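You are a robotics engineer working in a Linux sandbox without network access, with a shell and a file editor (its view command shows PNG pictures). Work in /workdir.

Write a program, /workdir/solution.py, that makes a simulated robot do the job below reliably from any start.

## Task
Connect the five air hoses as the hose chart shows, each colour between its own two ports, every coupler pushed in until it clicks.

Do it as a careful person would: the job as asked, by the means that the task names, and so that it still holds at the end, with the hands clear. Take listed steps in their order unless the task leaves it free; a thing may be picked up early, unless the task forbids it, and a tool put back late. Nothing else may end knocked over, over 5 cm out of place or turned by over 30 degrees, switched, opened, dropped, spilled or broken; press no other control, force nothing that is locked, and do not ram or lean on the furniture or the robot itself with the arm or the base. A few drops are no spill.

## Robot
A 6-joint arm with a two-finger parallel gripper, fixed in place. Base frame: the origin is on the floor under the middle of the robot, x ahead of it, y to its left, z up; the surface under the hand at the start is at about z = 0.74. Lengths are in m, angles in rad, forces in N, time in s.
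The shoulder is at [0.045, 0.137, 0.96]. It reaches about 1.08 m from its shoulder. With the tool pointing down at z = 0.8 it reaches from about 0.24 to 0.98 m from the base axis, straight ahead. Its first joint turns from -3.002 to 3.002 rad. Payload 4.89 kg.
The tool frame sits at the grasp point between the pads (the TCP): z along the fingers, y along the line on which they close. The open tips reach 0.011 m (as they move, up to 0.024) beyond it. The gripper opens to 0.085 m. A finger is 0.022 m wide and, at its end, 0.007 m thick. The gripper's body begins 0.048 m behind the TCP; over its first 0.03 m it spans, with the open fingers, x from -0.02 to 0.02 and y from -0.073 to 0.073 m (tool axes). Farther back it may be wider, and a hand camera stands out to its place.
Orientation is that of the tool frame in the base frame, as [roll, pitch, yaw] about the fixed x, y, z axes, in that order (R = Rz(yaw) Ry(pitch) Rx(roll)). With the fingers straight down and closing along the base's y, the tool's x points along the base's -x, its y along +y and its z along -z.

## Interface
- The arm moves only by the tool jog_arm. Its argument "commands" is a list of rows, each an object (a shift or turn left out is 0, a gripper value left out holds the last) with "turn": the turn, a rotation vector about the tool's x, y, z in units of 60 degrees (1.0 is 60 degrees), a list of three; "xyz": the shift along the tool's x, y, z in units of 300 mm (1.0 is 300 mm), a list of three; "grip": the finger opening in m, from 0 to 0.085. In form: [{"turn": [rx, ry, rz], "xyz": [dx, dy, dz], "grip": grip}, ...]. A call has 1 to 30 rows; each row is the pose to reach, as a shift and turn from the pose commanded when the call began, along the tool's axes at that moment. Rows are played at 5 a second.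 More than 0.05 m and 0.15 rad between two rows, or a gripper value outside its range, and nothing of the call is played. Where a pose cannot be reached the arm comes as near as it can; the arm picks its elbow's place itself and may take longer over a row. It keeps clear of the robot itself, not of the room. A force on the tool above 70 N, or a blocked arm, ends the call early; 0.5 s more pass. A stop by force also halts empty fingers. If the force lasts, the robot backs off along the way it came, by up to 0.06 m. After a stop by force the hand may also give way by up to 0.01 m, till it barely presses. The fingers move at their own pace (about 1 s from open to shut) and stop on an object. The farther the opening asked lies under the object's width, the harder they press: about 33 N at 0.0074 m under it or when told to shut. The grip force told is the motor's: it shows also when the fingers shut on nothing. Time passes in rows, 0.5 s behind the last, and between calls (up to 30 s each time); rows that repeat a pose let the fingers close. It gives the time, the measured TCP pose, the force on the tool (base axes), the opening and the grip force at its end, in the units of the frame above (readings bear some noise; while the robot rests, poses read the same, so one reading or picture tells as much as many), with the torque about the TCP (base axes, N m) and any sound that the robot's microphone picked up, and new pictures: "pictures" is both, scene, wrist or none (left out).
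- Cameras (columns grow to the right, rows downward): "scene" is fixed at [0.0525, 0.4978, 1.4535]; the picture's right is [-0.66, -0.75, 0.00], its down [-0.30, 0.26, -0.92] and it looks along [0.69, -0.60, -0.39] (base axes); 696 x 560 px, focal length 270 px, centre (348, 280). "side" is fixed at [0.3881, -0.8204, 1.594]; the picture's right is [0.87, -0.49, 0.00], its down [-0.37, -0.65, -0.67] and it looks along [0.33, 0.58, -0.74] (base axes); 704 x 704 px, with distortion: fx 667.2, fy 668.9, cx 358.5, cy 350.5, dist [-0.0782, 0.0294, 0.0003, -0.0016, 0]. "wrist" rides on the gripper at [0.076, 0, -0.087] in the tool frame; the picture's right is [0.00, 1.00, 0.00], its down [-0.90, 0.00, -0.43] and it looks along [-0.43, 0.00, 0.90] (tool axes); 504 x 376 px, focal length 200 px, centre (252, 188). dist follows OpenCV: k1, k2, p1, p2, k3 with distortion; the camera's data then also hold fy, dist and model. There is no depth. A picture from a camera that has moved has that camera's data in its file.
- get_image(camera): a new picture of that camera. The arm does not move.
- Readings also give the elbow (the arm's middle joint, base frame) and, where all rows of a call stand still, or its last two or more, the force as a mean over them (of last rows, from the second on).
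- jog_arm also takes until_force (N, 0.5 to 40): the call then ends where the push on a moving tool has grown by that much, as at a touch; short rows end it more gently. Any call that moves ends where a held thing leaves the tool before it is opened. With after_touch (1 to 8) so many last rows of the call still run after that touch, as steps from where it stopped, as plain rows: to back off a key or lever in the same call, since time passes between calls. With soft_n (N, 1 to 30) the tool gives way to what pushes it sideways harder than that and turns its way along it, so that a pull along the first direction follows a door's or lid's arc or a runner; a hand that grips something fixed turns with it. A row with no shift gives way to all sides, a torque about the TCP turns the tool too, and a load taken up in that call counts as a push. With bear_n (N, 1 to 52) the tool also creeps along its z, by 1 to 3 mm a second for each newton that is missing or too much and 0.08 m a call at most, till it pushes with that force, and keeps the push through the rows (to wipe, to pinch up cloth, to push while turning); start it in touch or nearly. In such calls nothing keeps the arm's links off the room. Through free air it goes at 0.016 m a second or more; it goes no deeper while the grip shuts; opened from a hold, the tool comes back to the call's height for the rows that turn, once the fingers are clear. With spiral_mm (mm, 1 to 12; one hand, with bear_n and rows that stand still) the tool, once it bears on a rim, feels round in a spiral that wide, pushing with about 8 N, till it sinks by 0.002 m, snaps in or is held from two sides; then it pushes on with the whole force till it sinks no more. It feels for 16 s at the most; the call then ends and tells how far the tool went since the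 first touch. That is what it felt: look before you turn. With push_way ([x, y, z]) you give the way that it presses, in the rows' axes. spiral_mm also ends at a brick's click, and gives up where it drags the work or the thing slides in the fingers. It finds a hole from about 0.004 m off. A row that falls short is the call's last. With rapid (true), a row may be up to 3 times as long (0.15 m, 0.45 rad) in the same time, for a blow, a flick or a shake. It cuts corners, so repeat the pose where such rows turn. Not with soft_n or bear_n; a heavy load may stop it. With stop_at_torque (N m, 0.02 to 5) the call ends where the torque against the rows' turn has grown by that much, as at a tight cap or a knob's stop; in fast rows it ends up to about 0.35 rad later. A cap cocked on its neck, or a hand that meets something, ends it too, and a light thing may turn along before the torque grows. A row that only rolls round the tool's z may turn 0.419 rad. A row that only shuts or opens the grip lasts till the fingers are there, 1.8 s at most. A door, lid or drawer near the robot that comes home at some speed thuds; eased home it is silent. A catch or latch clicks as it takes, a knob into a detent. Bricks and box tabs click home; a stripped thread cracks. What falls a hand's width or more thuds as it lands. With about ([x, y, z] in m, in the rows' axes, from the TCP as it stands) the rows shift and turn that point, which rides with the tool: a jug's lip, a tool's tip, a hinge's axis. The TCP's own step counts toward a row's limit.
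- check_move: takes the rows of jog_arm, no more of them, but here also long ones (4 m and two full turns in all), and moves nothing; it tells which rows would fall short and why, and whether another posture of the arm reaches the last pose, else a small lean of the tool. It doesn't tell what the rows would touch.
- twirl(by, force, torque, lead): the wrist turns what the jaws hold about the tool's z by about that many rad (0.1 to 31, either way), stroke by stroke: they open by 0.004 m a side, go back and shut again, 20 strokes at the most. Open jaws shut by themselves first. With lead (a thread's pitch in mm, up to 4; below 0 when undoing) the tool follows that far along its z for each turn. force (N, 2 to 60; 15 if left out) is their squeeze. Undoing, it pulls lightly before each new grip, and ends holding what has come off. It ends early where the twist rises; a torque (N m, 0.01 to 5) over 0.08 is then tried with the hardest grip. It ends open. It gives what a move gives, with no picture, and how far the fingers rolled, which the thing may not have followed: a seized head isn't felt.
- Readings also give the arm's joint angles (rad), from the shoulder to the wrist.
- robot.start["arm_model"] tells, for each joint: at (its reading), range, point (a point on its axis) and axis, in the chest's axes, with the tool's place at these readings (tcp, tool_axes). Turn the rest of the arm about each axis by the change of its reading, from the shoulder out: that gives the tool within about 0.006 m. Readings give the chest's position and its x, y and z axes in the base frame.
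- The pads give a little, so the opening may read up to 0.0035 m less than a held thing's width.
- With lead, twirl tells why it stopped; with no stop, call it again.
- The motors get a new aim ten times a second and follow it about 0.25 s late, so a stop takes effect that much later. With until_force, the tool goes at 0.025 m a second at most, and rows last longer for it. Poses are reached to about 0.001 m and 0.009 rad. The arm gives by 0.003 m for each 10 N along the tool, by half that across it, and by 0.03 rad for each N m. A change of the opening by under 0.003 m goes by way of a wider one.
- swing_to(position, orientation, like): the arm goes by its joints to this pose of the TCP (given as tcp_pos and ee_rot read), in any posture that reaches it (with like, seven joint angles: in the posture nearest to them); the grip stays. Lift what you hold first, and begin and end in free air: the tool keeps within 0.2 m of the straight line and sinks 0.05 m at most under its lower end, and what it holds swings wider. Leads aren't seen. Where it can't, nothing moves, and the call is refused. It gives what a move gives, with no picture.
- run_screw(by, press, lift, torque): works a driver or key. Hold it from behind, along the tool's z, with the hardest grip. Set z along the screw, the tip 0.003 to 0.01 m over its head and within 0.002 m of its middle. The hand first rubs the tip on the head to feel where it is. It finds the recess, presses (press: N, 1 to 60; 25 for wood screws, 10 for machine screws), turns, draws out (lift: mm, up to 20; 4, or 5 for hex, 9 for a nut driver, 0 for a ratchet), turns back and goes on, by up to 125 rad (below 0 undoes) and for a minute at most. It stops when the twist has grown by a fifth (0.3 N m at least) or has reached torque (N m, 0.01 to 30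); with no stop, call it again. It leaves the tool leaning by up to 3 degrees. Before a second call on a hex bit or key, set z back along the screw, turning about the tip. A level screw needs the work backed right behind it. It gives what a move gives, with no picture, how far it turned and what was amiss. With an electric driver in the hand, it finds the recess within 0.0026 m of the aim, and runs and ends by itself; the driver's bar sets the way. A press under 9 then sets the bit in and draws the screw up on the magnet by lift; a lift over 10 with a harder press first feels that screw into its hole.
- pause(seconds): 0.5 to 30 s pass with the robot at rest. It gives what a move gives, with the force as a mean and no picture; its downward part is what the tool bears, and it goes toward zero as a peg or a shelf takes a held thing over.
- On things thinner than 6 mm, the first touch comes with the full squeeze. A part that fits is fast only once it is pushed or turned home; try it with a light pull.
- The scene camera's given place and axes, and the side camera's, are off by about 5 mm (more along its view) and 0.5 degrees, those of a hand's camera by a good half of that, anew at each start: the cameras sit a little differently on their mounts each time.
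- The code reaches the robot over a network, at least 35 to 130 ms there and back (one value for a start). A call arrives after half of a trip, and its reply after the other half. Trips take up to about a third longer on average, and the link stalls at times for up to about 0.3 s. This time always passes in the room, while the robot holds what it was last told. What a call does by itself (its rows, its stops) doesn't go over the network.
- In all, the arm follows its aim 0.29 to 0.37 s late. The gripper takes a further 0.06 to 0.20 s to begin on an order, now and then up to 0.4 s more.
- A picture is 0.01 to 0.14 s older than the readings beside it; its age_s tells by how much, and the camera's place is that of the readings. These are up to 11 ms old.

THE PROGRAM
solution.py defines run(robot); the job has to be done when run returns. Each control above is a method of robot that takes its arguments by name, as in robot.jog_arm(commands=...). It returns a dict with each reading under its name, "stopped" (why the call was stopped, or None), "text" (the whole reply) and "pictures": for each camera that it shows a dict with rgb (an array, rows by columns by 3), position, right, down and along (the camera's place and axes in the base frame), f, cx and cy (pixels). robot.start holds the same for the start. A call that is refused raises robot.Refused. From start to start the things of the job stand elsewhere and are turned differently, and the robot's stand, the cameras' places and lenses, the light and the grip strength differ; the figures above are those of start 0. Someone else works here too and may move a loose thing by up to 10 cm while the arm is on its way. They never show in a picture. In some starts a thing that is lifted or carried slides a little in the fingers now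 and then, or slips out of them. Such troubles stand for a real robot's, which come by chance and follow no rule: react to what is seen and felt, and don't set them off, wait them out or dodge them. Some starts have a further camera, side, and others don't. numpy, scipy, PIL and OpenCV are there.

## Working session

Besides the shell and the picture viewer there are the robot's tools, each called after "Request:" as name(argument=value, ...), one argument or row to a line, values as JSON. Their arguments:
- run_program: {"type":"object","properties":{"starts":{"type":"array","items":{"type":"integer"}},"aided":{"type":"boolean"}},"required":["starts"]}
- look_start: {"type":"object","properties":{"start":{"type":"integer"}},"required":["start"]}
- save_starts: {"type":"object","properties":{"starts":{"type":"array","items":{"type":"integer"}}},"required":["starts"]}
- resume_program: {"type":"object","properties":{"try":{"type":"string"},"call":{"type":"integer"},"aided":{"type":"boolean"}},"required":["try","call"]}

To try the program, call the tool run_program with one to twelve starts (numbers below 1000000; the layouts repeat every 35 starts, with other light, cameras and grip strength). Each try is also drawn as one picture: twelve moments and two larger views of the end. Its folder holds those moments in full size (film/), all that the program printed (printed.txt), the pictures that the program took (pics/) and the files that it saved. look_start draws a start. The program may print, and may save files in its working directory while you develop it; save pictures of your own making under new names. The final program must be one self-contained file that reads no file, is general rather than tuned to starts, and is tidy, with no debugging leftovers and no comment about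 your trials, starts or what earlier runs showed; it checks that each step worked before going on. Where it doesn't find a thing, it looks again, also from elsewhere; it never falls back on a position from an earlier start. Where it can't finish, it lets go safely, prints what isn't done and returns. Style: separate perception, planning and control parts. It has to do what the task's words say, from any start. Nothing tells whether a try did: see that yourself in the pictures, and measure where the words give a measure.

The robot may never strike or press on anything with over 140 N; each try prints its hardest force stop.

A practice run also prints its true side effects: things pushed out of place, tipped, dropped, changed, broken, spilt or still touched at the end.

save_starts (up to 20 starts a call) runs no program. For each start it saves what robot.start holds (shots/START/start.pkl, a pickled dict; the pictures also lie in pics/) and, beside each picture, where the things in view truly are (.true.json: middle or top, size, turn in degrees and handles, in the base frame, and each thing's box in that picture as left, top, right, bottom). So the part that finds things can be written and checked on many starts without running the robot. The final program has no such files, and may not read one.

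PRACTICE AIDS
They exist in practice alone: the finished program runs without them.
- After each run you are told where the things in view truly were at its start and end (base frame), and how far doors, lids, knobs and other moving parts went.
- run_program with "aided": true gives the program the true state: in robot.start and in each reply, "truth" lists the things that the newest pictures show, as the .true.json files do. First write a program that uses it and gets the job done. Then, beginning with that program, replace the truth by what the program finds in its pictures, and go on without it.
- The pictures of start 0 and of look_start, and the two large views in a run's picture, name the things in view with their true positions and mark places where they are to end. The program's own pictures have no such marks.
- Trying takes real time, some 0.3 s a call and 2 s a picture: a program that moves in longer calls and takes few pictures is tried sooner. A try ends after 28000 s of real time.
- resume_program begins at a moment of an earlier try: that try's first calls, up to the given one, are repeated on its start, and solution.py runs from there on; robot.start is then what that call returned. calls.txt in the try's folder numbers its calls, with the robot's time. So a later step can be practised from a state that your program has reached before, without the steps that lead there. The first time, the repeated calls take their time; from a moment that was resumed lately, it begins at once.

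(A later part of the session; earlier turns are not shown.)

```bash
        ways = [UP] + [turn(UP * (around + twist)) @ [np.sin(lean), 0, np.cos(lean)]
                       for lean in (0.35, 0.62) for around in np.arange(12) * np.pi / 6]
        options = [(way, reach, heading) for way in ways for reach in (distance, distance + 0.08, distance + 0.16)
                   for heading in (0.0, -1.2, 1.2)
                   if self.scene.rig.first_hit(target + reach * way, -way[None])[0] > reach - 0.012]
        poses = [aim_camera(self.camera_in_tool, target + reach * way, target, heading)
                 for way, reach, heading in options]
        solid, soft = self.room(poses, TRAVEL_OPENING, self.scene.hoses())
        options = [(way, 2.5 * reach + 0.1 * abs(heading), pose) for (way, reach, heading), pose, gap
                   in zip(options, poses, np.minimum(solid - 0.01, soft)) if gap > 0.015]
        chosen = []
        while options and len(chosen) < count:
            others = np.array([way for way, _, _ in chosen] or [UP])
            chosen.append(max(options, key=lambda e: np.linalg.norm(others - e[0], axis=1).min() - e[1]))
        chosen.sort(key=lambda e: np.arctan2(e[0][1], -e[0][0]))
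        return [pose for _, _, pose in chosen]

    def grasps(self, coupler):
        """The ways to grip a coupler so that it can be plugged, the best first."""
        return self._grasps(coupler, behind_tip(coupler, 0.0095), np.radians([50, 60, 40, 32]), (0.028, 0.022),
                            HOLD_OPENING, 0.0035)

    def _grasps(self, coupler, point, slants, openings, width, least_depth):
        table, up, options = self.scene.rig.table, across(coupler.axis), []
        for roll in np.radians(np.r_[-180:-20:10, -20:20:4, 20:180:10]):
            side = turn(coupler.axis * roll) @ up
            for slant in slants:
                for opening in openings:
                    pose, balls = grip_pose(point, coupler.axis, side, slant, 0.0), hand_balls(opening)
                    spare = (pose.p[2] + balls[:, :3] @ pose.R[2] - balls[:, 3]).min() - table - 0.0012
                    depth = min(0.009, spare / max(side[2], 0.01))
                    if depth >= least_depth and pose.R[2, 2] < -0.3:
                        pose = moved(pose, -depth * side)
                        cost = (0.5 * abs(slant - slants[0]) + 0.3 * abs(pose.R[2, 1]) + 40 * (openings[0] - opening)
                                + 200 * max(0.006 - depth, 0) + 20 * (0.009 - depth))
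                        options += [Grasp(cost, coupler, pose, opening, way)
                                    for way in (across(pose.R[:, 1]), -pose.R[:, 2])]
        hoses, rated = self.scene.hoses(coupler.colour), []
        for grasp in sorted(options, key=lambda option: option.cost):
            if rated and grasp.cost > min(other.cost for other in rated) + 0.15:
                break
            way_in = [moved(grasp.pose, step * grasp.way_in) for step in (0, 0.006, 0.015, 0.028, 0.045)]
            solid, soft = self.room(way_in, grasp.opening, hoses)
            if solid.min() > 0.0015:
                shut_solid, shut_soft = self.room(way_in[:3], width, hoses)
                pads = grasp.pose.p + hand_balls(grasp.opening)[hand_balls(grasp.opening)[:, 3] == 0, :3] @ grasp.pose.R.T
                pinch = min(hoses.query(pads)[0].min(), shut_soft[0] if shut_soft[0] > 0 else 1)
                cost = (grasp.cost + 60 * max(0.008 - self._side_gap(way_in[0], grasp.opening), 0)
                        + 500 * max(0.004 - pinch, 0) + 4 * np.clip(0.008 - soft, 0, 0.04).sum())
                rated += [grasp._replace(cost=cost)] * bool(shut_solid.min() > 0.001)
        return sorted(rated, key=lambda grasp: grasp.cost)

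    def _side_gap(self, pose, opening):
        balls = hand_balls(opening)
        return (self.scene.distance(pose.p + balls[:, :3] @ pose.R.T) - balls[:, 3]).min()

    def lay(self, coupler):
        """For a hose's first coupler: its port, and an open spot for the other end to come down on."""
        scene, rig, colour = self.scene, self.scene.rig, coupler.colour
        side, reach, hoses, lays = scene.side_of(coupler.tip), 0.86 * HOSE_LENGTH[colour], scene.hoses(colour), []
        for port, other in (scene.wiring[colour], scene.wiring[colour][::-1]):
            onward = unit(rig.ports[other] - rig.ports[port])
            if onward @ coupler.axis > 0.4:
                continue
            crowding = sum(np.linalg.norm(rig.ports[taken] - rig.ports[other]) < 0.08 for taken in scene.seated)
            for out in (0.13, 0.15, 0.11, 0.17) if side > 0 else (0.115, 0.13):
                spot = rig.ports[port] + side * out * rig.back + np.sqrt(reach ** 2 - out ** 2) * onward
                spot[2] = rig.table + 0.003
                resting = Coupler(colour, spot, unit(unit((spot - rig.ports[port]) * [1, 1, 0]) - 0.6 * UP), 1.0)
                cost = min([grasp.cost for grasp in self.grasps(resting)] + [3.0]) + 0.3 * crowding
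                cost += 15 * max(0.03 - hoses.query(spot)[0], 0) + 15 * max(0.07 - scene.chart.distance(spot), 0)
                lays.append(Lay(cost + 0.02 * len(lays), port, spot))
        return min(lays, key=lambda lay: lay.cost)

    def above_port(self, held, port, height):
        """The pose with the held coupler upright so high over the port, the hand where it has most room."""
        rig, hoses = self.scene.rig, self.scene.hoses(held.colour)
        headings = np.radians([0, -10, 10, -20, 20])
        seats = [upright_pose(held, rig.ports[port] - SEATED_DEPTH * UP, turn(UP * heading) @ -rig.back)
                 for heading in headings]
        solid = self.room(seats, RELEASE_OPENING, hoses)[0]
        return moved(seats[np.argmax(np.minimum(solid, 0.003) - 0.004 * np.abs(headings))], (SEATED_DEPTH + height) * UP)

    def laying(self, held, lay):
        """Waypoints from the hose hanging clear over the spot down to over the port."""
        rig, length = self.scene.rig, HOSE_LENGTH[held.colour]
        last = rig.ports[lay.port] + 0.03 * UP
        onward = rig.along * np.sign((lay.spot - last) @ rig.along)
        first = lay.spot - 0.115 * onward + (length - 0.055) * UP
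        tips = [last + (first - last) * [1 - np.sin(angle), 1 - np.sin(angle), np.cos(angle)]
                for angle in np.linspace(0, np.pi / 2, 7)]
        leans = 0.7 * np.array([1, 1, 1, 0.9, 0.7, 0.4, 0.15, 0])
        poses = [upright_pose(held, tip, -rig.back, lean * np.cross(UP, onward))
                 for tip, lean in zip([first + 0.06 * UP] + tips, leans)]
        return [pose for pose in poses[:-1] if self.kinematics.joints(pose) is not None]

    def on_leash(self, held, start):
        """A test of poses: the held end stays near its hose's seated end, and on its side of the row."""
        scene = self.scene
        anchor, side = scene.nut(scene.ends_in(held.colour)[0]), scene.side_of(in_base(start, held).tip)

        def stretch(pose):
            return np.linalg.norm(behind_tip(in_base(pose, held), NUT_END) - anchor)

        longest = max(0.85 * HOSE_LENGTH[held.colour], stretch(start) + 0.01)
        return lambda pose: stretch(pose) < longest and side * scene.rig.to_rig(in_base(pose, held).tip)[1] > -0.03


EOF
cat > src/80_job.py <<'EOF'
class Setback(Exception):
    """A step did not work; the job goes on from a new look."""


class Job:
    TRIES = 10

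    def __init__(self, robot):
        self.arm = Arm(robot)
        self.scene = self.planner = None
        self.sides, self.hints, self.tries = {}, {}, Counter()

    # ---- Looking ---------------------------------------------------------------------

    def look_from(self, eye, target, heading=0.0):
        """A view from high up, taken before the scene is known."""
        arm = self.arm
        inward = unit((arm.kinematics.shoulder - eye) * [1, 1, 0])
        for pull in np.arange(0, 0.5, 0.01):
            pose = aim_camera(arm.camera_in_tool, eye + pull * inward, target, heading)
            if arm.kinematics.joints(pose) is not None:
                arm.move(pose)
                break
        return arm.look()

    def set_up(self):
        """Finds the rig, calibrates the camera on its ports and reads the chart."""
        rig = None
        for x, y in ((0.6, -0.2), (0.55, 0.0), (0.5, -0.35), (0.7, -0.1), (0.4, -0.1), (0.6, 0.25)):
            view = self.look_from(np.array([x, y, 1.22]), np.array([x + 0.06, y, NOMINAL_TABLE]))
            self.arm.mount.white = table_colour(view)
            rough = find_rig(view)
            rig = rough and calibrate([self.look_from(rough.to_base(eye), rough.to_base(target), heading)
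                                       for eye, target, heading in CALIBRATION_VIEWS], rough, self.arm.mount)
            if rig:
                break
        else:
            raise Setback("the row of valves and cylinders was not found")
        for u, v, w in ((0.25, -0.1, 0.4), (0.1, -0.02, 0.36), (0.42, -0.02, 0.36), (0.25, 0.03, 0.33)):
            view = self.look_from(rig.to_base((u, v, w)), rig.to_base((0.125 + u / 2, 0.32, 0.13)))
            chart = find_chart(view, rig.table)
            wiring = chart and read_chart(view, chart)
            if wiring:
                self.scene = Scene(rig, chart, wiring)
                self.planner = Planner(self.arm.kinematics, self.arm.camera_in_tool, self.scene)
                return
        raise Setback("the hose chart could not be read")

    def look(self):
        view = self.arm.look()
        view.mask([self.scene.rig, self.scene.chart])
        return view

    def look_round(self, poses):
        return [self.look() for pose in poses if pose is not None and self.go(pose)]

    def survey(self):
        """Looks over the whole table and notes where the loose hoses run."""
        rig, shift = self.scene.rig, 0.03 * (sum(self.tries.values()) % 3 - 1)
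        columns = (0.0, 0.31, 0.62)
        views = self.look_round(
            self.planner.view_pose(rig.to_base((u + shift, v, 0.43)), rig.to_base((u + shift, aim, 0)))
            for v, aim, order in ((-0.25, -0.02, 1), (-0.02, 0.02, -1), (0.16, 0.04, 1)) for u in columns[::order])
        self.note_hoses(views)
        return views

    def note_hoses(self, views, middle=None):
        """Renews the hoses' clouds, all of them or those parts that lie round the middle."""
        scene = self.scene
        for colour in filter(scene.ends_out, COLOURS):
            cloud = hose_cloud(views, colour, scene.rig, scene.chart)
            if middle is not None:
                old = scene.clouds[colour]
                cloud = np.r_[cloud[np.linalg.norm(cloud - middle, axis=1) < 0.12],
                              old[np.linalg.norm(old - middle, axis=1) >= 0.12]]
            scene.clouds[colour] = cloud

    def free_couplers(self, views, colour, middle=None):
        scene = self.scene
        cloud = scene.clouds[colour]
        if middle is not None:
            cloud = cloud[np.linalg.norm(cloud - middle, axis=1) < 0.12]
        seated = [scene.seated_coupler(colour, port) for port in scene.ends_in(colour)]
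        found = [settle(coupler, scene.rig.table) for coupler in find_couplers(views, colour, cloud)]
        return [coupler for coupler in found if all(apart(coupler, other) > 0.01 for other in seated)][:2 - len(seated)]

    def inspect(self, colour, place, distance):
        """The views from round a place and the free coupler nearest to it, or None."""
        views = self.look_round(self.planner.views_round(place, distance, 4, 0.2 * self.tries[colour]))
        self.note_hoses(views, place)
        found = self.free_couplers(views, colour, place)
        return views, min(found, key=lambda coupler: np.linalg.norm(coupler.tip - place), default=None)

    # ---- Moving ----------------------------------------------------------------------

    def go(self, goal, opening=TRAVEL_OPENING):
        """Takes the empty hand to a pose; False if there is no way or the arm was stopped."""
        route = self.planner.route(self.arm.pose, goal, opening)
        return route is not None and self.arm.move(*route[1], grip=opening)

    def carry(self, *goals):
        done = self.arm.move(*goals, step=0.022)
        if self.arm.opening < 0.009:
            raise Setback("the coupler slipped out of the fingers")
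        if not done:
            raise Setback("the arm was stopped while it carried a coupler")

    def let_go(self):
        """Opens the fingers a little and draws them off."""
        arm = self.arm
        arm.set_grip(RELEASE_OPENING)
        hoses = self.scene.hoses()
        ways = [moved(arm.pose, 0.045 * way) for way in (-arm.pose.R[:, 2], across(arm.pose.R[:, 1]))]
        gaps = np.minimum(self.planner.room(ways, RELEASE_OPENING, hoses)[0], 0.004)
        arm.move(ways[gaps.argmax()], step=0.015)

    # ---- One end of a hose -----------------------------------------------------------

    def pick(self, views, coupler):
        """Grips the coupler and lifts it a little; gives its pose in the tool frame."""
        arm = self.arm
        grasp = next((grasp for grasp in self.planner.grasps(coupler)[:4]
                      if self.go(moved(grasp.pose, 0.04 * grasp.way_in), grasp.opening)), None)
        if grasp is None:
            raise Setback("there is no way to the coupler")
        view = self.look()
        seen = settle(fit_coupler(views + [view], coupler), self.scene.rig.table)
        if not is_sure(seen._replace(score=match(view, seen) + 0.05)) or apart(seen, coupler) > 0.004:
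            raise Setback("the coupler is not where it was")
        pose = moved(grasp.pose, behind_tip(seen, GRIP_AT) - behind_tip(coupler, GRIP_AT))
        arm.reach(moved(pose, 0.016 * grasp.way_in))
        arm.shift(-0.016 * grasp.way_in, step=0.004, until_force=6)
        if (arm.pose.p - pose.p) @ grasp.way_in > 0.003:
            raise Setback("a finger came down on something")
        arm.set_grip(0.0)
        if not 0.012 < arm.opening < 0.0178:
            raise Setback("the fingers did not shut on the coupler")
        held = in_tool(arm.pose, seen)
        self.carry(moved(arm.pose, 0.03 * grasp.way_in))
        return held._replace(tip=held.tip * [1, 0, 1], axis=unit(held.axis * [1, 0, 1]))

    def bring(self, held, port, lay):
        """Carries the coupler to over its port; a first end lays its hose down on the way."""
        planner, pose = self.planner, self.arm.pose
        above = planner.above_port(held, port, 0.02)
        if lay:
            laying = planner.laying(held, lay)
            route = planner.route(pose, laying[0], HOLD_OPENING, held)
            onward = laying[1:] + [above]
        else:
            route, onward = planner.route(pose, above, HOLD_OPENING, held, planner.on_leash(held, pose)), []
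        if route is None:
            raise Setback("there is no way to the port")
        self.carry(*route[1])
        if onward:
            self.arm.rest(1.0)
            self.carry(*onward)

    def check_hold(self, held):
        """The coupler's pose in the fingers as the camera shows it."""
        seen = fit_held(self.look(), held)
        slid = np.linalg.norm(seen.tip - held.tip) > 0.003 or seen.axis @ held.axis < np.cos(0.14)
        return seen if slid and is_sure(seen) else held

    def plug(self, held, port):
        """Pushes the coupler in till it clicks, and tries it with a light pull."""
        arm, ring = self.arm, self.scene.rig.ports[port]
        held = self.check_hold(held)
        arm.reach(self.planner.above_port(held, port, 0.004))
        clicks = arm.clicks
        arm.shift(-0.022 * UP, step=0.003, until_force=22)
        if arm.clicks == clicks and ring[2] - in_base(arm.pose, held).tip[2] > 0.006:
            arm.shift(-0.006 * UP, step=0.002, until_force=18)
        if arm.clicks == clicks:
            arm.ease()
            arm.follow([arm.pose] * 3, bear_n=28, spiral_mm=6, push_way=(arm.pose.R.T @ -UP).tolist())
        arm.ease()
        arm.shift(0.004 * UP, step=0.002, until_force=5)
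        holds = arm.force[2] < -2.5
        arm.ease()
        if not holds or arm.clicks == clicks:
            raise Setback("the coupler did not click in")

    def choose_first_end(self):
        """The cheapest coupler to begin a hose with, of those that leave room for the rest."""
        views, scene = self.survey(), self.scene
        loose = [colour for colour in COLOURS if not scene.ends_in(colour) and self.tries[colour] < self.TRIES]
        for colour in loose:
            if len(scene.clouds[colour]):
                self.sides[colour] = scene.side_of(np.median(scene.clouds[colour][scene.rig.distance(scene.clouds[colour]) > 0.02], axis=0))

        def blocks(colour):
            low, high = scene.wiring[colour]
            return sum(low < port < high for other in loose if self.sides.get(other) == 1 for port in scene.wiring[other])

        def rank(colour):
            return blocks(colour), -self.sides.get(colour, 0), HOSE_LENGTH[colour] > 0.45

        options, first = [], [colour for colour in loose if rank(colour) == min(map(rank, loose))]
        for colour in first:
            for coupler in self.free_couplers(views, colour):
                grasps = self.planner.grasps(coupler)
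                if grasps:
                    options.append((grasps[0].cost + self.planner.lay(coupler).cost + 0.3 * self.tries[colour], coupler))
        return first[0], min(options, key=lambda option: option[0], default=(0, None))[1]

    def connect_end(self, colour, place):
        scene = self.scene
        self.tries[colour] += 1
        views, coupler = self.inspect(colour, place, 0.2)
        if coupler is None:
            raise Setback("the coupler is not where it was expected")
        lay = None if scene.ends_in(colour) else self.planner.lay(coupler)
        port = lay.port if lay else scene.ends_out(colour)[0]
        held = self.pick(views, coupler)
        self.bring(held, port, lay)
        self.plug(held, port)
        scene.seated.add(port)
        scene.clouds[colour] = np.zeros((0, 3))
        if lay:
            self.hints[colour] = lay.spot + 0.012 * UP
            scene.clouds[colour] = scene.half_arch(port, lay.spot)
        self.let_go()

    def step(self):
        scene = self.scene
        begun = [colour for colour in COLOURS if len(scene.ends_in(colour)) == 1 and self.tries[colour] < self.TRIES]
        if begun and begun[0] in self.hints:
            return self.connect_end(begun[0], self.hints.pop(begun[0]))
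        if begun:
            colour, coupler = begun[0], next(iter(self.free_couplers(self.survey(), begun[0])), None)
        else:
            colour, coupler = self.choose_first_end()
        if coupler is None:
            self.tries[colour] += 3
            raise Setback("no coupler can be gripped")
        return self.connect_end(coupler.colour, behind_tip(coupler, GRIP_AT))

    def run(self):
        self.set_up()
        scene = self.scene
        while any(scene.ends_out(colour) and self.tries[colour] < self.TRIES for colour in COLOURS):
            try:
                self.step()
            except Setback as setback:
                self.recover(setback)
        self.go(self.planner.view_pose(scene.rig.to_base((0.3, -0.3, 0.45)), scene.rig.to_base((0.3, 0, 0.05))))
        for colour in COLOURS:
            for port in scene.ends_out(colour):
                print(f"Not done: the {colour} hose is not connected to {PORT_NAMES[port]}.")

    def recover(self, setback):
        if self.arm.pose.p[2] < self.scene.rig.table + 0.12 or self.arm.opening < 0.02:
            self.let_go()


def run(robot):
    try:
        Job(robot).run()
    except Setback as setback:
        print(f"Not done: no hose is connected, as {setback}.")
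EOF
python - <<'EOF'
s=open('/workdir/src/55_plan.py').read()
s=s.replace('''    def hoses(self, without''','''    def half_arch(self, port, spot):
        """About where a hose runs from its seated end down to a spot on the table."""
        share = np.linspace(0, 1, 80)[:, None]
        return self.nut(port) + (spot - self.nut(port)) * share ** 1.5 + 0.07 * UP * np.sin(np.pi * share) * (1 - share / 2)

    def hoses(self, without''')
s=s.replace('''TRAVEL_OPENING, HOLD_OPENING, RELEASE_OPENING = 0.028, 0.015, 0.024
''','''TRAVEL_OPENING, HOLD_OPENING, RELEASE_OPENING = 0.028, 0.015, 0.024

# Eye and target in the rig's frame, and the hand's heading.
CALIBRATION_VIEWS = (((0.11, -0.04, 0.22), (0.11, 0, 0.056), 0.0), ((0.25, 0, 0.22), (0.33, 0, 0.056), -1.5),
                     ((0.36, -0.13, 0.16), (0.36, 0, 0.056), 0.0), ((0.53, -0.03, 0.22), (0.53, 0, 0.056), 0.0),
                     ((0.44, 0, 0.22), (0.36, 0, 0.056), 1.3))
''')
open('/workdir/src/55_plan.py','w').write(s)
s=open('/workdir/src/70_arm.py').read()
s=s.replace('''        for goal in goals:
            poses += self.kinematics.between(poses[-1], goal, step)
''','''        for goal in goals:
            if goal is not poses[-1]:
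                poses += self.kinematics.between(poses[-1], goal, step)
''').replace("return self.follow(poses[1:] + poses[-1:] * rest, grip, **options)","return self.follow(poses[1:], grip, **options)").replace(" rest=0,","")
s=s.replace("return self.move(Pose(self.pose.p + way, self.pose.R), **options)",'''return self.move(moved(self.pose, way), **options)

    def reach(self, goal):
        """Moves to a pose near by and corrects what is left."""
        for _ in range(3):
            self.move(goal, step=0.012)
            if np.linalg.norm(self.pose.p - goal.p) < 0.0004:
                break

    def ease(self):
        """Gives way to the force on the tool until it hardly presses."""
        for _ in range(3):
            self.rest(0.5)
            if np.linalg.norm(self.force) < 2.0:
                break
            self.shift(self.force * COMPLIANCE)

    def rest(self, seconds):
        self._note(self.robot.pause(seconds=seconds))''')
s=s.replace("        self._note(self.robot.pause(seconds=0.5))\n","        self.rest(0.5)\n")
s=s.replace("class Arm:","COMPLIANCE = 0.00025\n\n\nclass Arm:").rstrip()+"\n\n\n"
open('/workdir/src/70_arm.py','w').write(s)
EOF
cat > dev_run.py <<'EOF'

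import time as _t, traceback as _tb
def _f(x):
    if isinstance(x,Coupler): return f'C({x.colour} {_f(_R(x.tip)*1e3,)} {np.round(_D(x.axis),2)} {x.score:.2f})'
    if isinstance(x,Grasp): return f'G({x.cost:.2f} w{x.opening} z{np.round(_D(x.pose.R[:,2]),2)} yz{x.pose.R[2,1]:.2f})'
    if isinstance(x,Lay): return f'L({x.cost:.2f} p{x.port} {_f(_R(x.spot)*1e3)})'
    if isinstance(x,Pose): return f'P({_f(_R(x.p)*1e3)})'
    if isinstance(x,View): return 'V'
    if isinstance(x,np.ndarray): return str(np.round(x,1 if np.abs(x).max(initial=0)>3 else 4)) if x.size<7 else f'arr{x.shape}'
    if isinstance(x,(list,tuple)): return '['+' '.join(map(_f,x[:4]))+(f' ..{len(x)}' if len(x)>4 else '')+']'
    if isinstance(x,float): return f'{x:.3f}'
    return str(x)[:90]
_J={}
def _R(p): return _J['job'].scene.rig.to_rig(p) if _J['job'].scene and np.linalg.norm(p)>0.2 else p
def _D(p): return p@_J['job'].scene.rig.axes if _J['job'].scene else p
def _log(*a): print(_J['spy'].n,f"{_J['spy'].last.get('t',0):.0f}",*a,file=_J['F'],flush=True)
def _trace(owner,name,args=True,result=True,before=None,after=None):
    g=owner[name] if isinstance(owner,dict) else getattr(owner,name)
    def w(*a,**k):
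        b=a if isinstance(owner,dict) else a[1:]
        if before: before(name,*b)
        t=_t.process_time()
        try: r=g(*a,**k)
        finally:
            if after: after(name,*b)
        dt=_t.process_time()-t
        if args or result: _log(name,_f(b) if args else '','->',_f(r) if result else '',f'{dt:.0f}s' if dt>2 else '')
        return r
    if isinstance(owner,dict): owner[name]=w
    else: setattr(owner,name,w)
def _truth(tag,cam='scene'):
    s=_J['spy']
    if s.start.get('truth') is None: return []
    s.tag=tag; return s.get_image(camera=cam).get('truth',[])
def _tc(T,col):
    H=[t for t in T if t['name']==col+' hose']; out=[]
    for t in T:
        if t['name']==col+' coupler' and H:
            c=np.array(t['centre']); e=min(H[0]['corners'],key=lambda e:np.linalg.norm(c-e)); a=unit(c-e); out.append(Coupler(col,c+a*0.0195,a,1))
    return out
def _tag(name,*a): _J['spy'].tag=name
def _side(name,*a):
    s=_J['spy']; s.tag=name
    if 'side' in s.start['pictures']:
        T=s.get_image(camera='side').get('truth')
        col=[x.colour for x in a if isinstance(x,Coupler)]+_J.get('col',[])
        if T and col: _log('  truth',name,_f(_tc(T,col[0])),'tcp',_f(_J['job'].arm.pose))
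def _col(name,col,*a): _J['col']=[col]
def _state(name,*a):
    A=_J['job'].arm; _log('   ',name,_f(a),_f(A.pose),'F',np.round(A.force,1),'open',A.opening,'clicks',A.clicks,A.stopped or '')
_run=run
def run(robot):
    spy=_J['spy']=Spy(robot); _J['F']=open('log.txt','w'); t0=_t.time()
    init=Job.__init__
    def new(self,r): _J['job']=self; init(self,r)
    Job.__init__=new
    G=globals()
    _trace(Job,'survey',False,False,_tag); _trace(Job,'inspect',before=_tag); _trace(Job,'free_couplers',False); _trace(Job,'pick',False,before=_tag)
    _trace(Job,'choose_first_end'); _trace(Job,'connect_end',False,False,_col); _trace(Job,'check_hold',before=_tag); _trace(Job,'bring',result=False,after=_side); _trace(Job,'recover',result=False,after=_side)
    _trace(Job,'let_go',False,False); _trace(Planner,'lay',False); _trace(G,'fit_held',False); _trace(G,'match',False)
    _trace(Arm,'shift',False,False,after=_state); _trace(Arm,'set_grip',False,False,after=_state); _trace(Job,'carry',False,False,after=lambda n,*a:(_state(n),len(a)>1 and _side(n)))
    gr=Planner.grasps
    def grasps(self,c):
        r=gr(self,c)
        if c.score!=1.0: _log('grasps',_f(c),_f(r[:2]))
        return r
    Planner.grasps=grasps
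    ro=Planner.route
    def route(self,*a,**k):
        r=ro(self,*a,**k)
        if r is None or r[0]>1.2 or len(a)>3: _log('route',_f(a[:2]),_f(r))
        return r
    Planner.route=route
    fo=Arm.follow
    def follow(self,*a,**k):
        r=fo(self,*a,**k)
        if 'bear_n' in k or (self.stopped and 'until_force' not in k): _log('FOLLOW',k,spy.last['text'][:400].replace('\n',' | '))
        return r
    Arm.follow=follow
    try: _run(spy)
    except Exception: _log(_tb.format_exc()); print('CRASH')
    finally:
        _side('end'); _log('real',_t.time()-t0); sc=_J['job'].scene
        if sc: _pk.dump((sc.rig.origin,sc.rig.yaw,_J['job'].arm.mount.shift,_J['job'].arm.mount.twist),open('cal.pkl','wb')); _pk.dump((sc.chart.foot,sc.chart.yaw),open('chart.pkl','wb'))
        spy.save()
EOF
./build.sh dev_log.py dev_run.py; cat > t.py <<'EOF'
from dl import *
D,V,rig,m=load(SURVEY[0]); chart=find_chart(V[1],rig.table); W=V[7:16]; T=truth(V)
for v in W: v.mask([rig,chart])
S=Scene(rig,chart,read_chart(V[1],chart)); K=Kinematics(D['start']); v=V[0]
cam=Pose(v.tool.R.T@(v.given.p-v.tool.p),v.tool.R.T@v.given.R); P=Planner(K,cam,S)
for col in COLOURS: S.clouds[col]=hose_cloud(W,col,rig,chart)
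for col in COLOURS:
    for c in true_couplers(T,col):
        c=settle(c,rig.table); t0=time.time(); g=P.grasps(c); t1=time.time(); l=P.lay(c); t2=time.time()
        print(col,np.round(rig.to_rig(c.tip),3),len(g),g and (round(g[0].cost,2),g[0].opening,np.round(g[0].pose.R[2],2)),round(l.cost,2),l.port,np.round(rig.to_rig(l.spot),2),round(t1-t0,1),round(t2-t1,1),end=' ')
        vs=P.views_round(c.tip,0.2,4); t3=time.time()
        if g:
            r=P.route(vs[-1],moved(g[0].pose,0.04*g[0].way_in),0.028); held=in_tool(g[0].pose,c); L=P.laying(held,l); r2=P.route(moved(g[0].pose,0.03*g[0].way_in),L[0],0.015,held)
            print(len(vs),round(t3-t2,1),r and round(r[0],2),len(L),r2 and round(r2[0],2),round(time.time()-t3,1))
        else: print()
EOF
python t.py
```

```text
blue [ 0.179 -0.061  0.007] 16 (np.float64(0.54), 0.028, array([ 0.64,  0.07, -0.76])) 0.05 2 [ 0.41 -0.11  0.  ] 1.0 3.5 4 0.6 0.2 7 0.27 4.5
blue [ 0.505 -0.177  0.007] 80 (np.float64(1.84), 0.028, array([ 0.64, -0.  , -0.77])) 0.0 3 [ 0.1  -0.12  0.  ] 0.9 2.2 4 0.5 0.21 7 0.37 2.9
red [0.071 0.081 0.007] 4 (np.float64(0.13), 0.028, array([ 0.5 ,  0.  , -0.87])) 0.35 1 [0.4  0.13 0.  ] 0.2 8.7 4 0.3 0.08 7 0.4 5.2
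red [0.522 0.035 0.006] 9 (np.float64(1.04), 0.022, array([ 0.48,  0.27, -0.83])) 0.28 4 [0.03 0.11 0.  ] 1.5 5.1 4 0.4 0.12 7 0.52 3.7
yellow [-0.022  0.136  0.007] 6 (np.float64(0.05), 0.028, array([ 0.64, -0.  , -0.77])) 0.42 0 [0.45 0.11 0.  ] 0.2 3.6 4 0.3 0.06 7 0.62 2.6
yellow [0.596 0.065 0.007] 12 (np.float64(0.5), 0.028, array([ 0.5 ,  0.07, -0.86])) 0.08 6 [-0.05  0.13  0.  ] 0.6 2.9 4 0.4 0.06 7 0.73 4.4
green [ 0.164 -0.156  0.007] 6 (np.float64(0.05), 0.028, array([ 0.64,  0.  , -0.77])) 0.0 5 [ 0.61 -0.12  0.  ] 0.1 1.2 4 0.3 0.16 7 0.44 2.0
green [ 0.57  -0.151  0.007] 6 (np.float64(0.05), 0.028, array([ 0.64,  0.  , -0.77])) 0.02 8 [ 0.26 -0.13  0.  ] 0.1 1.8 4 0.3 0.17 7 0.35 2.1
black [0.144 0.059 0.007] 32 (np.float64(1.98), 0.028, array([ 0.64, -0.07, -0.76])) 0.07 7 [0.7  0.13 0.  ] 1.0 1.3 4 0.4 0.08 7 0.54 3.9
black [0.574 0.131 0.007] 6 (np.float64(0.05), 0.028, array([ 0.64,  0.  , -0.77])) 0.15 9 [0.34 0.13 0.  ] 0.1 3.5 4 0.3 0.06 7 0.34 5.1
```

```bash
cd /workdir && ls && wc -l src/*.py && cat src/10_head.py src/15_hand.py
```

```text
boxes.py
build.sh
d1.py
d2.py
d3.py
dev_e1.py
dev_log.py
dev_run.py
dev_survey.py
dl.py
exp_lib.py
lay.pkl
lay.py
mont.py
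pics
runs
sh.py
shots
show.py
sol.py
solution.py
src
start0
t.py
t2.py
t_chart.py
t_find.py
t_rig.py
v
  134 src/10_head.py
   26 src/15_hand.py
  180 src/20_view.py
   84 src/25_chart.py
  198 src/30_hose.py
   71 src/50_kin.py
  250 src/55_plan.py
   75 src/70_arm.py
  261 src/80_job.py
 1279 total
"""Connect five air hoses to the ports that the hose chart names.

A coupler is gripped at a slant, so that the hand can stand it upright and push it into its
port from the side of the row. Everything is located with the wrist camera.
"""
from collections import Counter, namedtuple
from functools import cached_property, lru_cache

import cv2
import numpy as np
from scipy import ndimage
from scipy.optimize import least_squares, linear_sum_assignment, minimize
from scipy.spatial import cKDTree
from scipy.spatial.transform import Rotation

# ======================================================================================
# The parts (lengths in m)
# ======================================================================================

COLOURS = ("blue", "red", "yellow", "green", "black")
PORT_NAMES = ("KICKER A", "KICKER B", "AIR R", "VALVE P", "VALVE 1", "VALVE 2", "VALVE 3",
              "VALVE 4", "LIFT A", "LIFT B")
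HOSE_LENGTH = {"blue": 0.26, "red": 0.37, "yellow": 0.54, "green": 0.32, "black": 0.35}
HOSE_RADIUS = 0.0025
NOMINAL_TABLE = 0.74

# The rig's own frame: u along the row from port KICKER A, v across it to the chart, w up.
PORT_HEIGHT = 0.0564
PORTS = np.array([(u, -0.0009 * (u == 0.220), PORT_HEIGHT) for u in
                  (0.0, 0.110, 0.220, 0.288, 0.324, 0.360, 0.396, 0.432, 0.505, 0.615)])
KNOB_TOP = np.array([0.171, -0.001, 0.072])
RIG_BOXES = 1e-3 * np.array([
    (-14, 124, -28, 15, 0, 48), (-18, 128, -39, 27, 0, 4), (-48, -14, -14, 2, 17, 35),
    (25, 85, -37, -28, 0, 20), (491, 629, -28, 15, 0, 48), (487, 633, -39, 27, 0, 4),
    (629, 663, -14, 2, 17, 35), (530, 590, -37, -28, 0, 20), (145, 238, -30, 15, 0, 48),
    (155, 187, -17, 15, 48, 73), (154, 188, -42, -30, 8, 42), (271, 449, -32, 15, 0, 48),
    (273, 447, 15, 42, 0, 44), (261, 459, -34, 42, 0, 15),
] + [(u - 7, u + 7, -7, 7, 48, 56) for u in 1e3 * PORTS[:, 0]]).reshape(-1, 3, 2)

# A coupler, measured back from the tip of its nipple.
NIPPLE_END, BODY_FLAT_END, BODY_END, NUT_END = 0.011, 0.0355, 0.039, 0.0445
NIPPLE_RADIUS, BODY_RADIUS, NUT_RADIUS = 0.0033, 0.0075, 0.0043
GRIP_AT = 0.025
SEATED_DEPTH = 0.011

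UP = np.array([0.0, 0.0, 1.0])
FINGERS_DOWN = np.diag([-1.0, 1.0, -1.0])

Pose = namedtuple("Pose", "p R")
Coupler = namedtuple("Coupler", "colour tip axis score")


def unit(v):
    return v / (np.linalg.norm(v, axis=-1, keepdims=True) + 1e-12)


def turn(vector):
    return Rotation.from_rotvec(vector).as_matrix()


def turn_vector(matrix):
    return Rotation.from_matrix(matrix).as_rotvec()


def across(axis, hint=UP):
    """The unit vector at right angles to the axis that is nearest to the hint."""
    side = hint - axis * (axis @ hint)
    return unit(side if np.linalg.norm(side) > 1e-3 else np.cross(axis, [0.0, 1.0, 0.1]))


def behind_tip(coupler, distance):
    return coupler.tip - np.multiply.outer(distance, coupler.axis)


def apart(one, other):
    return np.linalg.norm(behind_tip(one, GRIP_AT) - behind_tip(other, GRIP_AT))


def in_tool(pose, coupler):
    return coupler._replace(tip=pose.R.T @ (coupler.tip - pose.p), axis=pose.R.T @ coupler.axis)


def in_base(pose, held):
    return held._replace(tip=pose.p + pose.R @ held.tip, axis=pose.R @ held.axis)


def moved(pose, way):
    return Pose(pose.p + way, pose.R)


def box_distance(points, boxes):
    """Signed distance from points to the nearest of some axis-aligned boxes."""
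    nearest = np.full(points.shape[:-1], np.inf)
    for box in boxes:
        gap = np.maximum(box[:, 0] - points, points - box[:, 1])
        outside = np.linalg.norm(np.maximum(gap, 0), axis=-1)
        nearest = np.minimum(nearest, outside + np.minimum(gap.max(axis=-1), 0))
    return nearest


class Rig:
    """Where the row of cylinders and valves stands."""

    def __init__(self, origin, yaw):
        self.origin, self.yaw = np.array(origin, float), yaw
        self.axes = turn(UP * yaw)
        self.along, self.back = self.axes[:, 0], self.axes[:, 1]
        self.table = self.origin[2]
        self.ports = self.to_base(PORTS)

    def to_base(self, points):
        return self.origin + np.asarray(points) @ self.axes.T

    def to_rig(self, points):
        return (points - self.origin) @ self.axes

    def distance(self, points):
        local = self.to_rig(points)
        distance = box_distance(local, [np.c_[RIG_BOXES[..., 0].min(axis=0), RIG_BOXES[..., 1].max(axis=0)]])
        near = distance < 0.06
        distance[near] = box_distance(local[near], RIG_BOXES)
        return distance

    def first_hit(self, eye, rays):
        """How many of its lengths each ray runs before it meets the rig."""
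        start, rays = self.to_rig(eye), (rays @ self.axes + 1e-9).astype(np.float32)
        nearest = np.full(rays.shape[:-1], np.inf, np.float32)
        for box in RIG_BOXES:
            a, b = (box[:, 0] - start).astype(np.float32) / rays, (box[:, 1] - start).astype(np.float32) / rays
            enter, leave = np.minimum(a, b).max(axis=-1), np.maximum(a, b).min(axis=-1)
            nearest = np.where((enter < leave) & (enter > 0), np.minimum(nearest, enter), nearest)
        return nearest


def finger_lean(opening):
    return np.arcsin((opening / 2 - 0.0057) / 0.0575)


def finger_reach(opening):
    return 0.0575 * np.cos(finger_lean(opening)) - 0.0333


@lru_cache(None)
def hand_balls(opening):
    """The gripper and its camera as balls (x, y, z, radius) in the tool frame."""
    half, tip, fold = opening / 2, finger_reach(opening), 0.7 - finger_lean(opening)
    knuckle, heel = (half + 0.0075, tip - 0.0445), (half + 0.0275, tip - 0.049)
    elbow = (0.0326 + 0.0317 * np.cos(fold - 0.117), -0.0835 + 0.0317 * np.sin(fold - 0.117))
    finger = [(x, y, tip - z, 0) for x in (-0.011, -0.004, 0.004, 0.011) for y in (half, half + 0.0077)
              for z in (0, 0.005, 0.011, 0.018, 0.027, 0.037)]
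    for start, end, width in (((half + 0.007, tip - 0.024), heel, 0.005), (heel, elbow, 0.0075),
                              (knuckle, (0.0132, -0.0775), 0.0135), (elbow, (0.0306, -0.0835), 0.006)):
        finger += [(x, y, z, 0.006) for y, z in np.linspace(start, end, 6) for x in (-width, width)]
    body = [(x, y, -0.078, 0.02) for x in (-0.012, 0.012) for y in (-0.018, 0, 0.018)]
    body += [(0, 0, -z, 0.04) for z in (0.11, 0.14, 0.17, 0.2)]
    body += [(0.081, 0, -0.098, 0.018), (0.062, 0, -0.108, 0.008), (0.047, 0, -0.117, 0.008),
             (-0.043, 0, -0.09, 0.02), (-0.043, 0, -0.112, 0.02)]
    return np.concatenate([finger, np.array(finger) * [1, -1, 1, 1], body])
```

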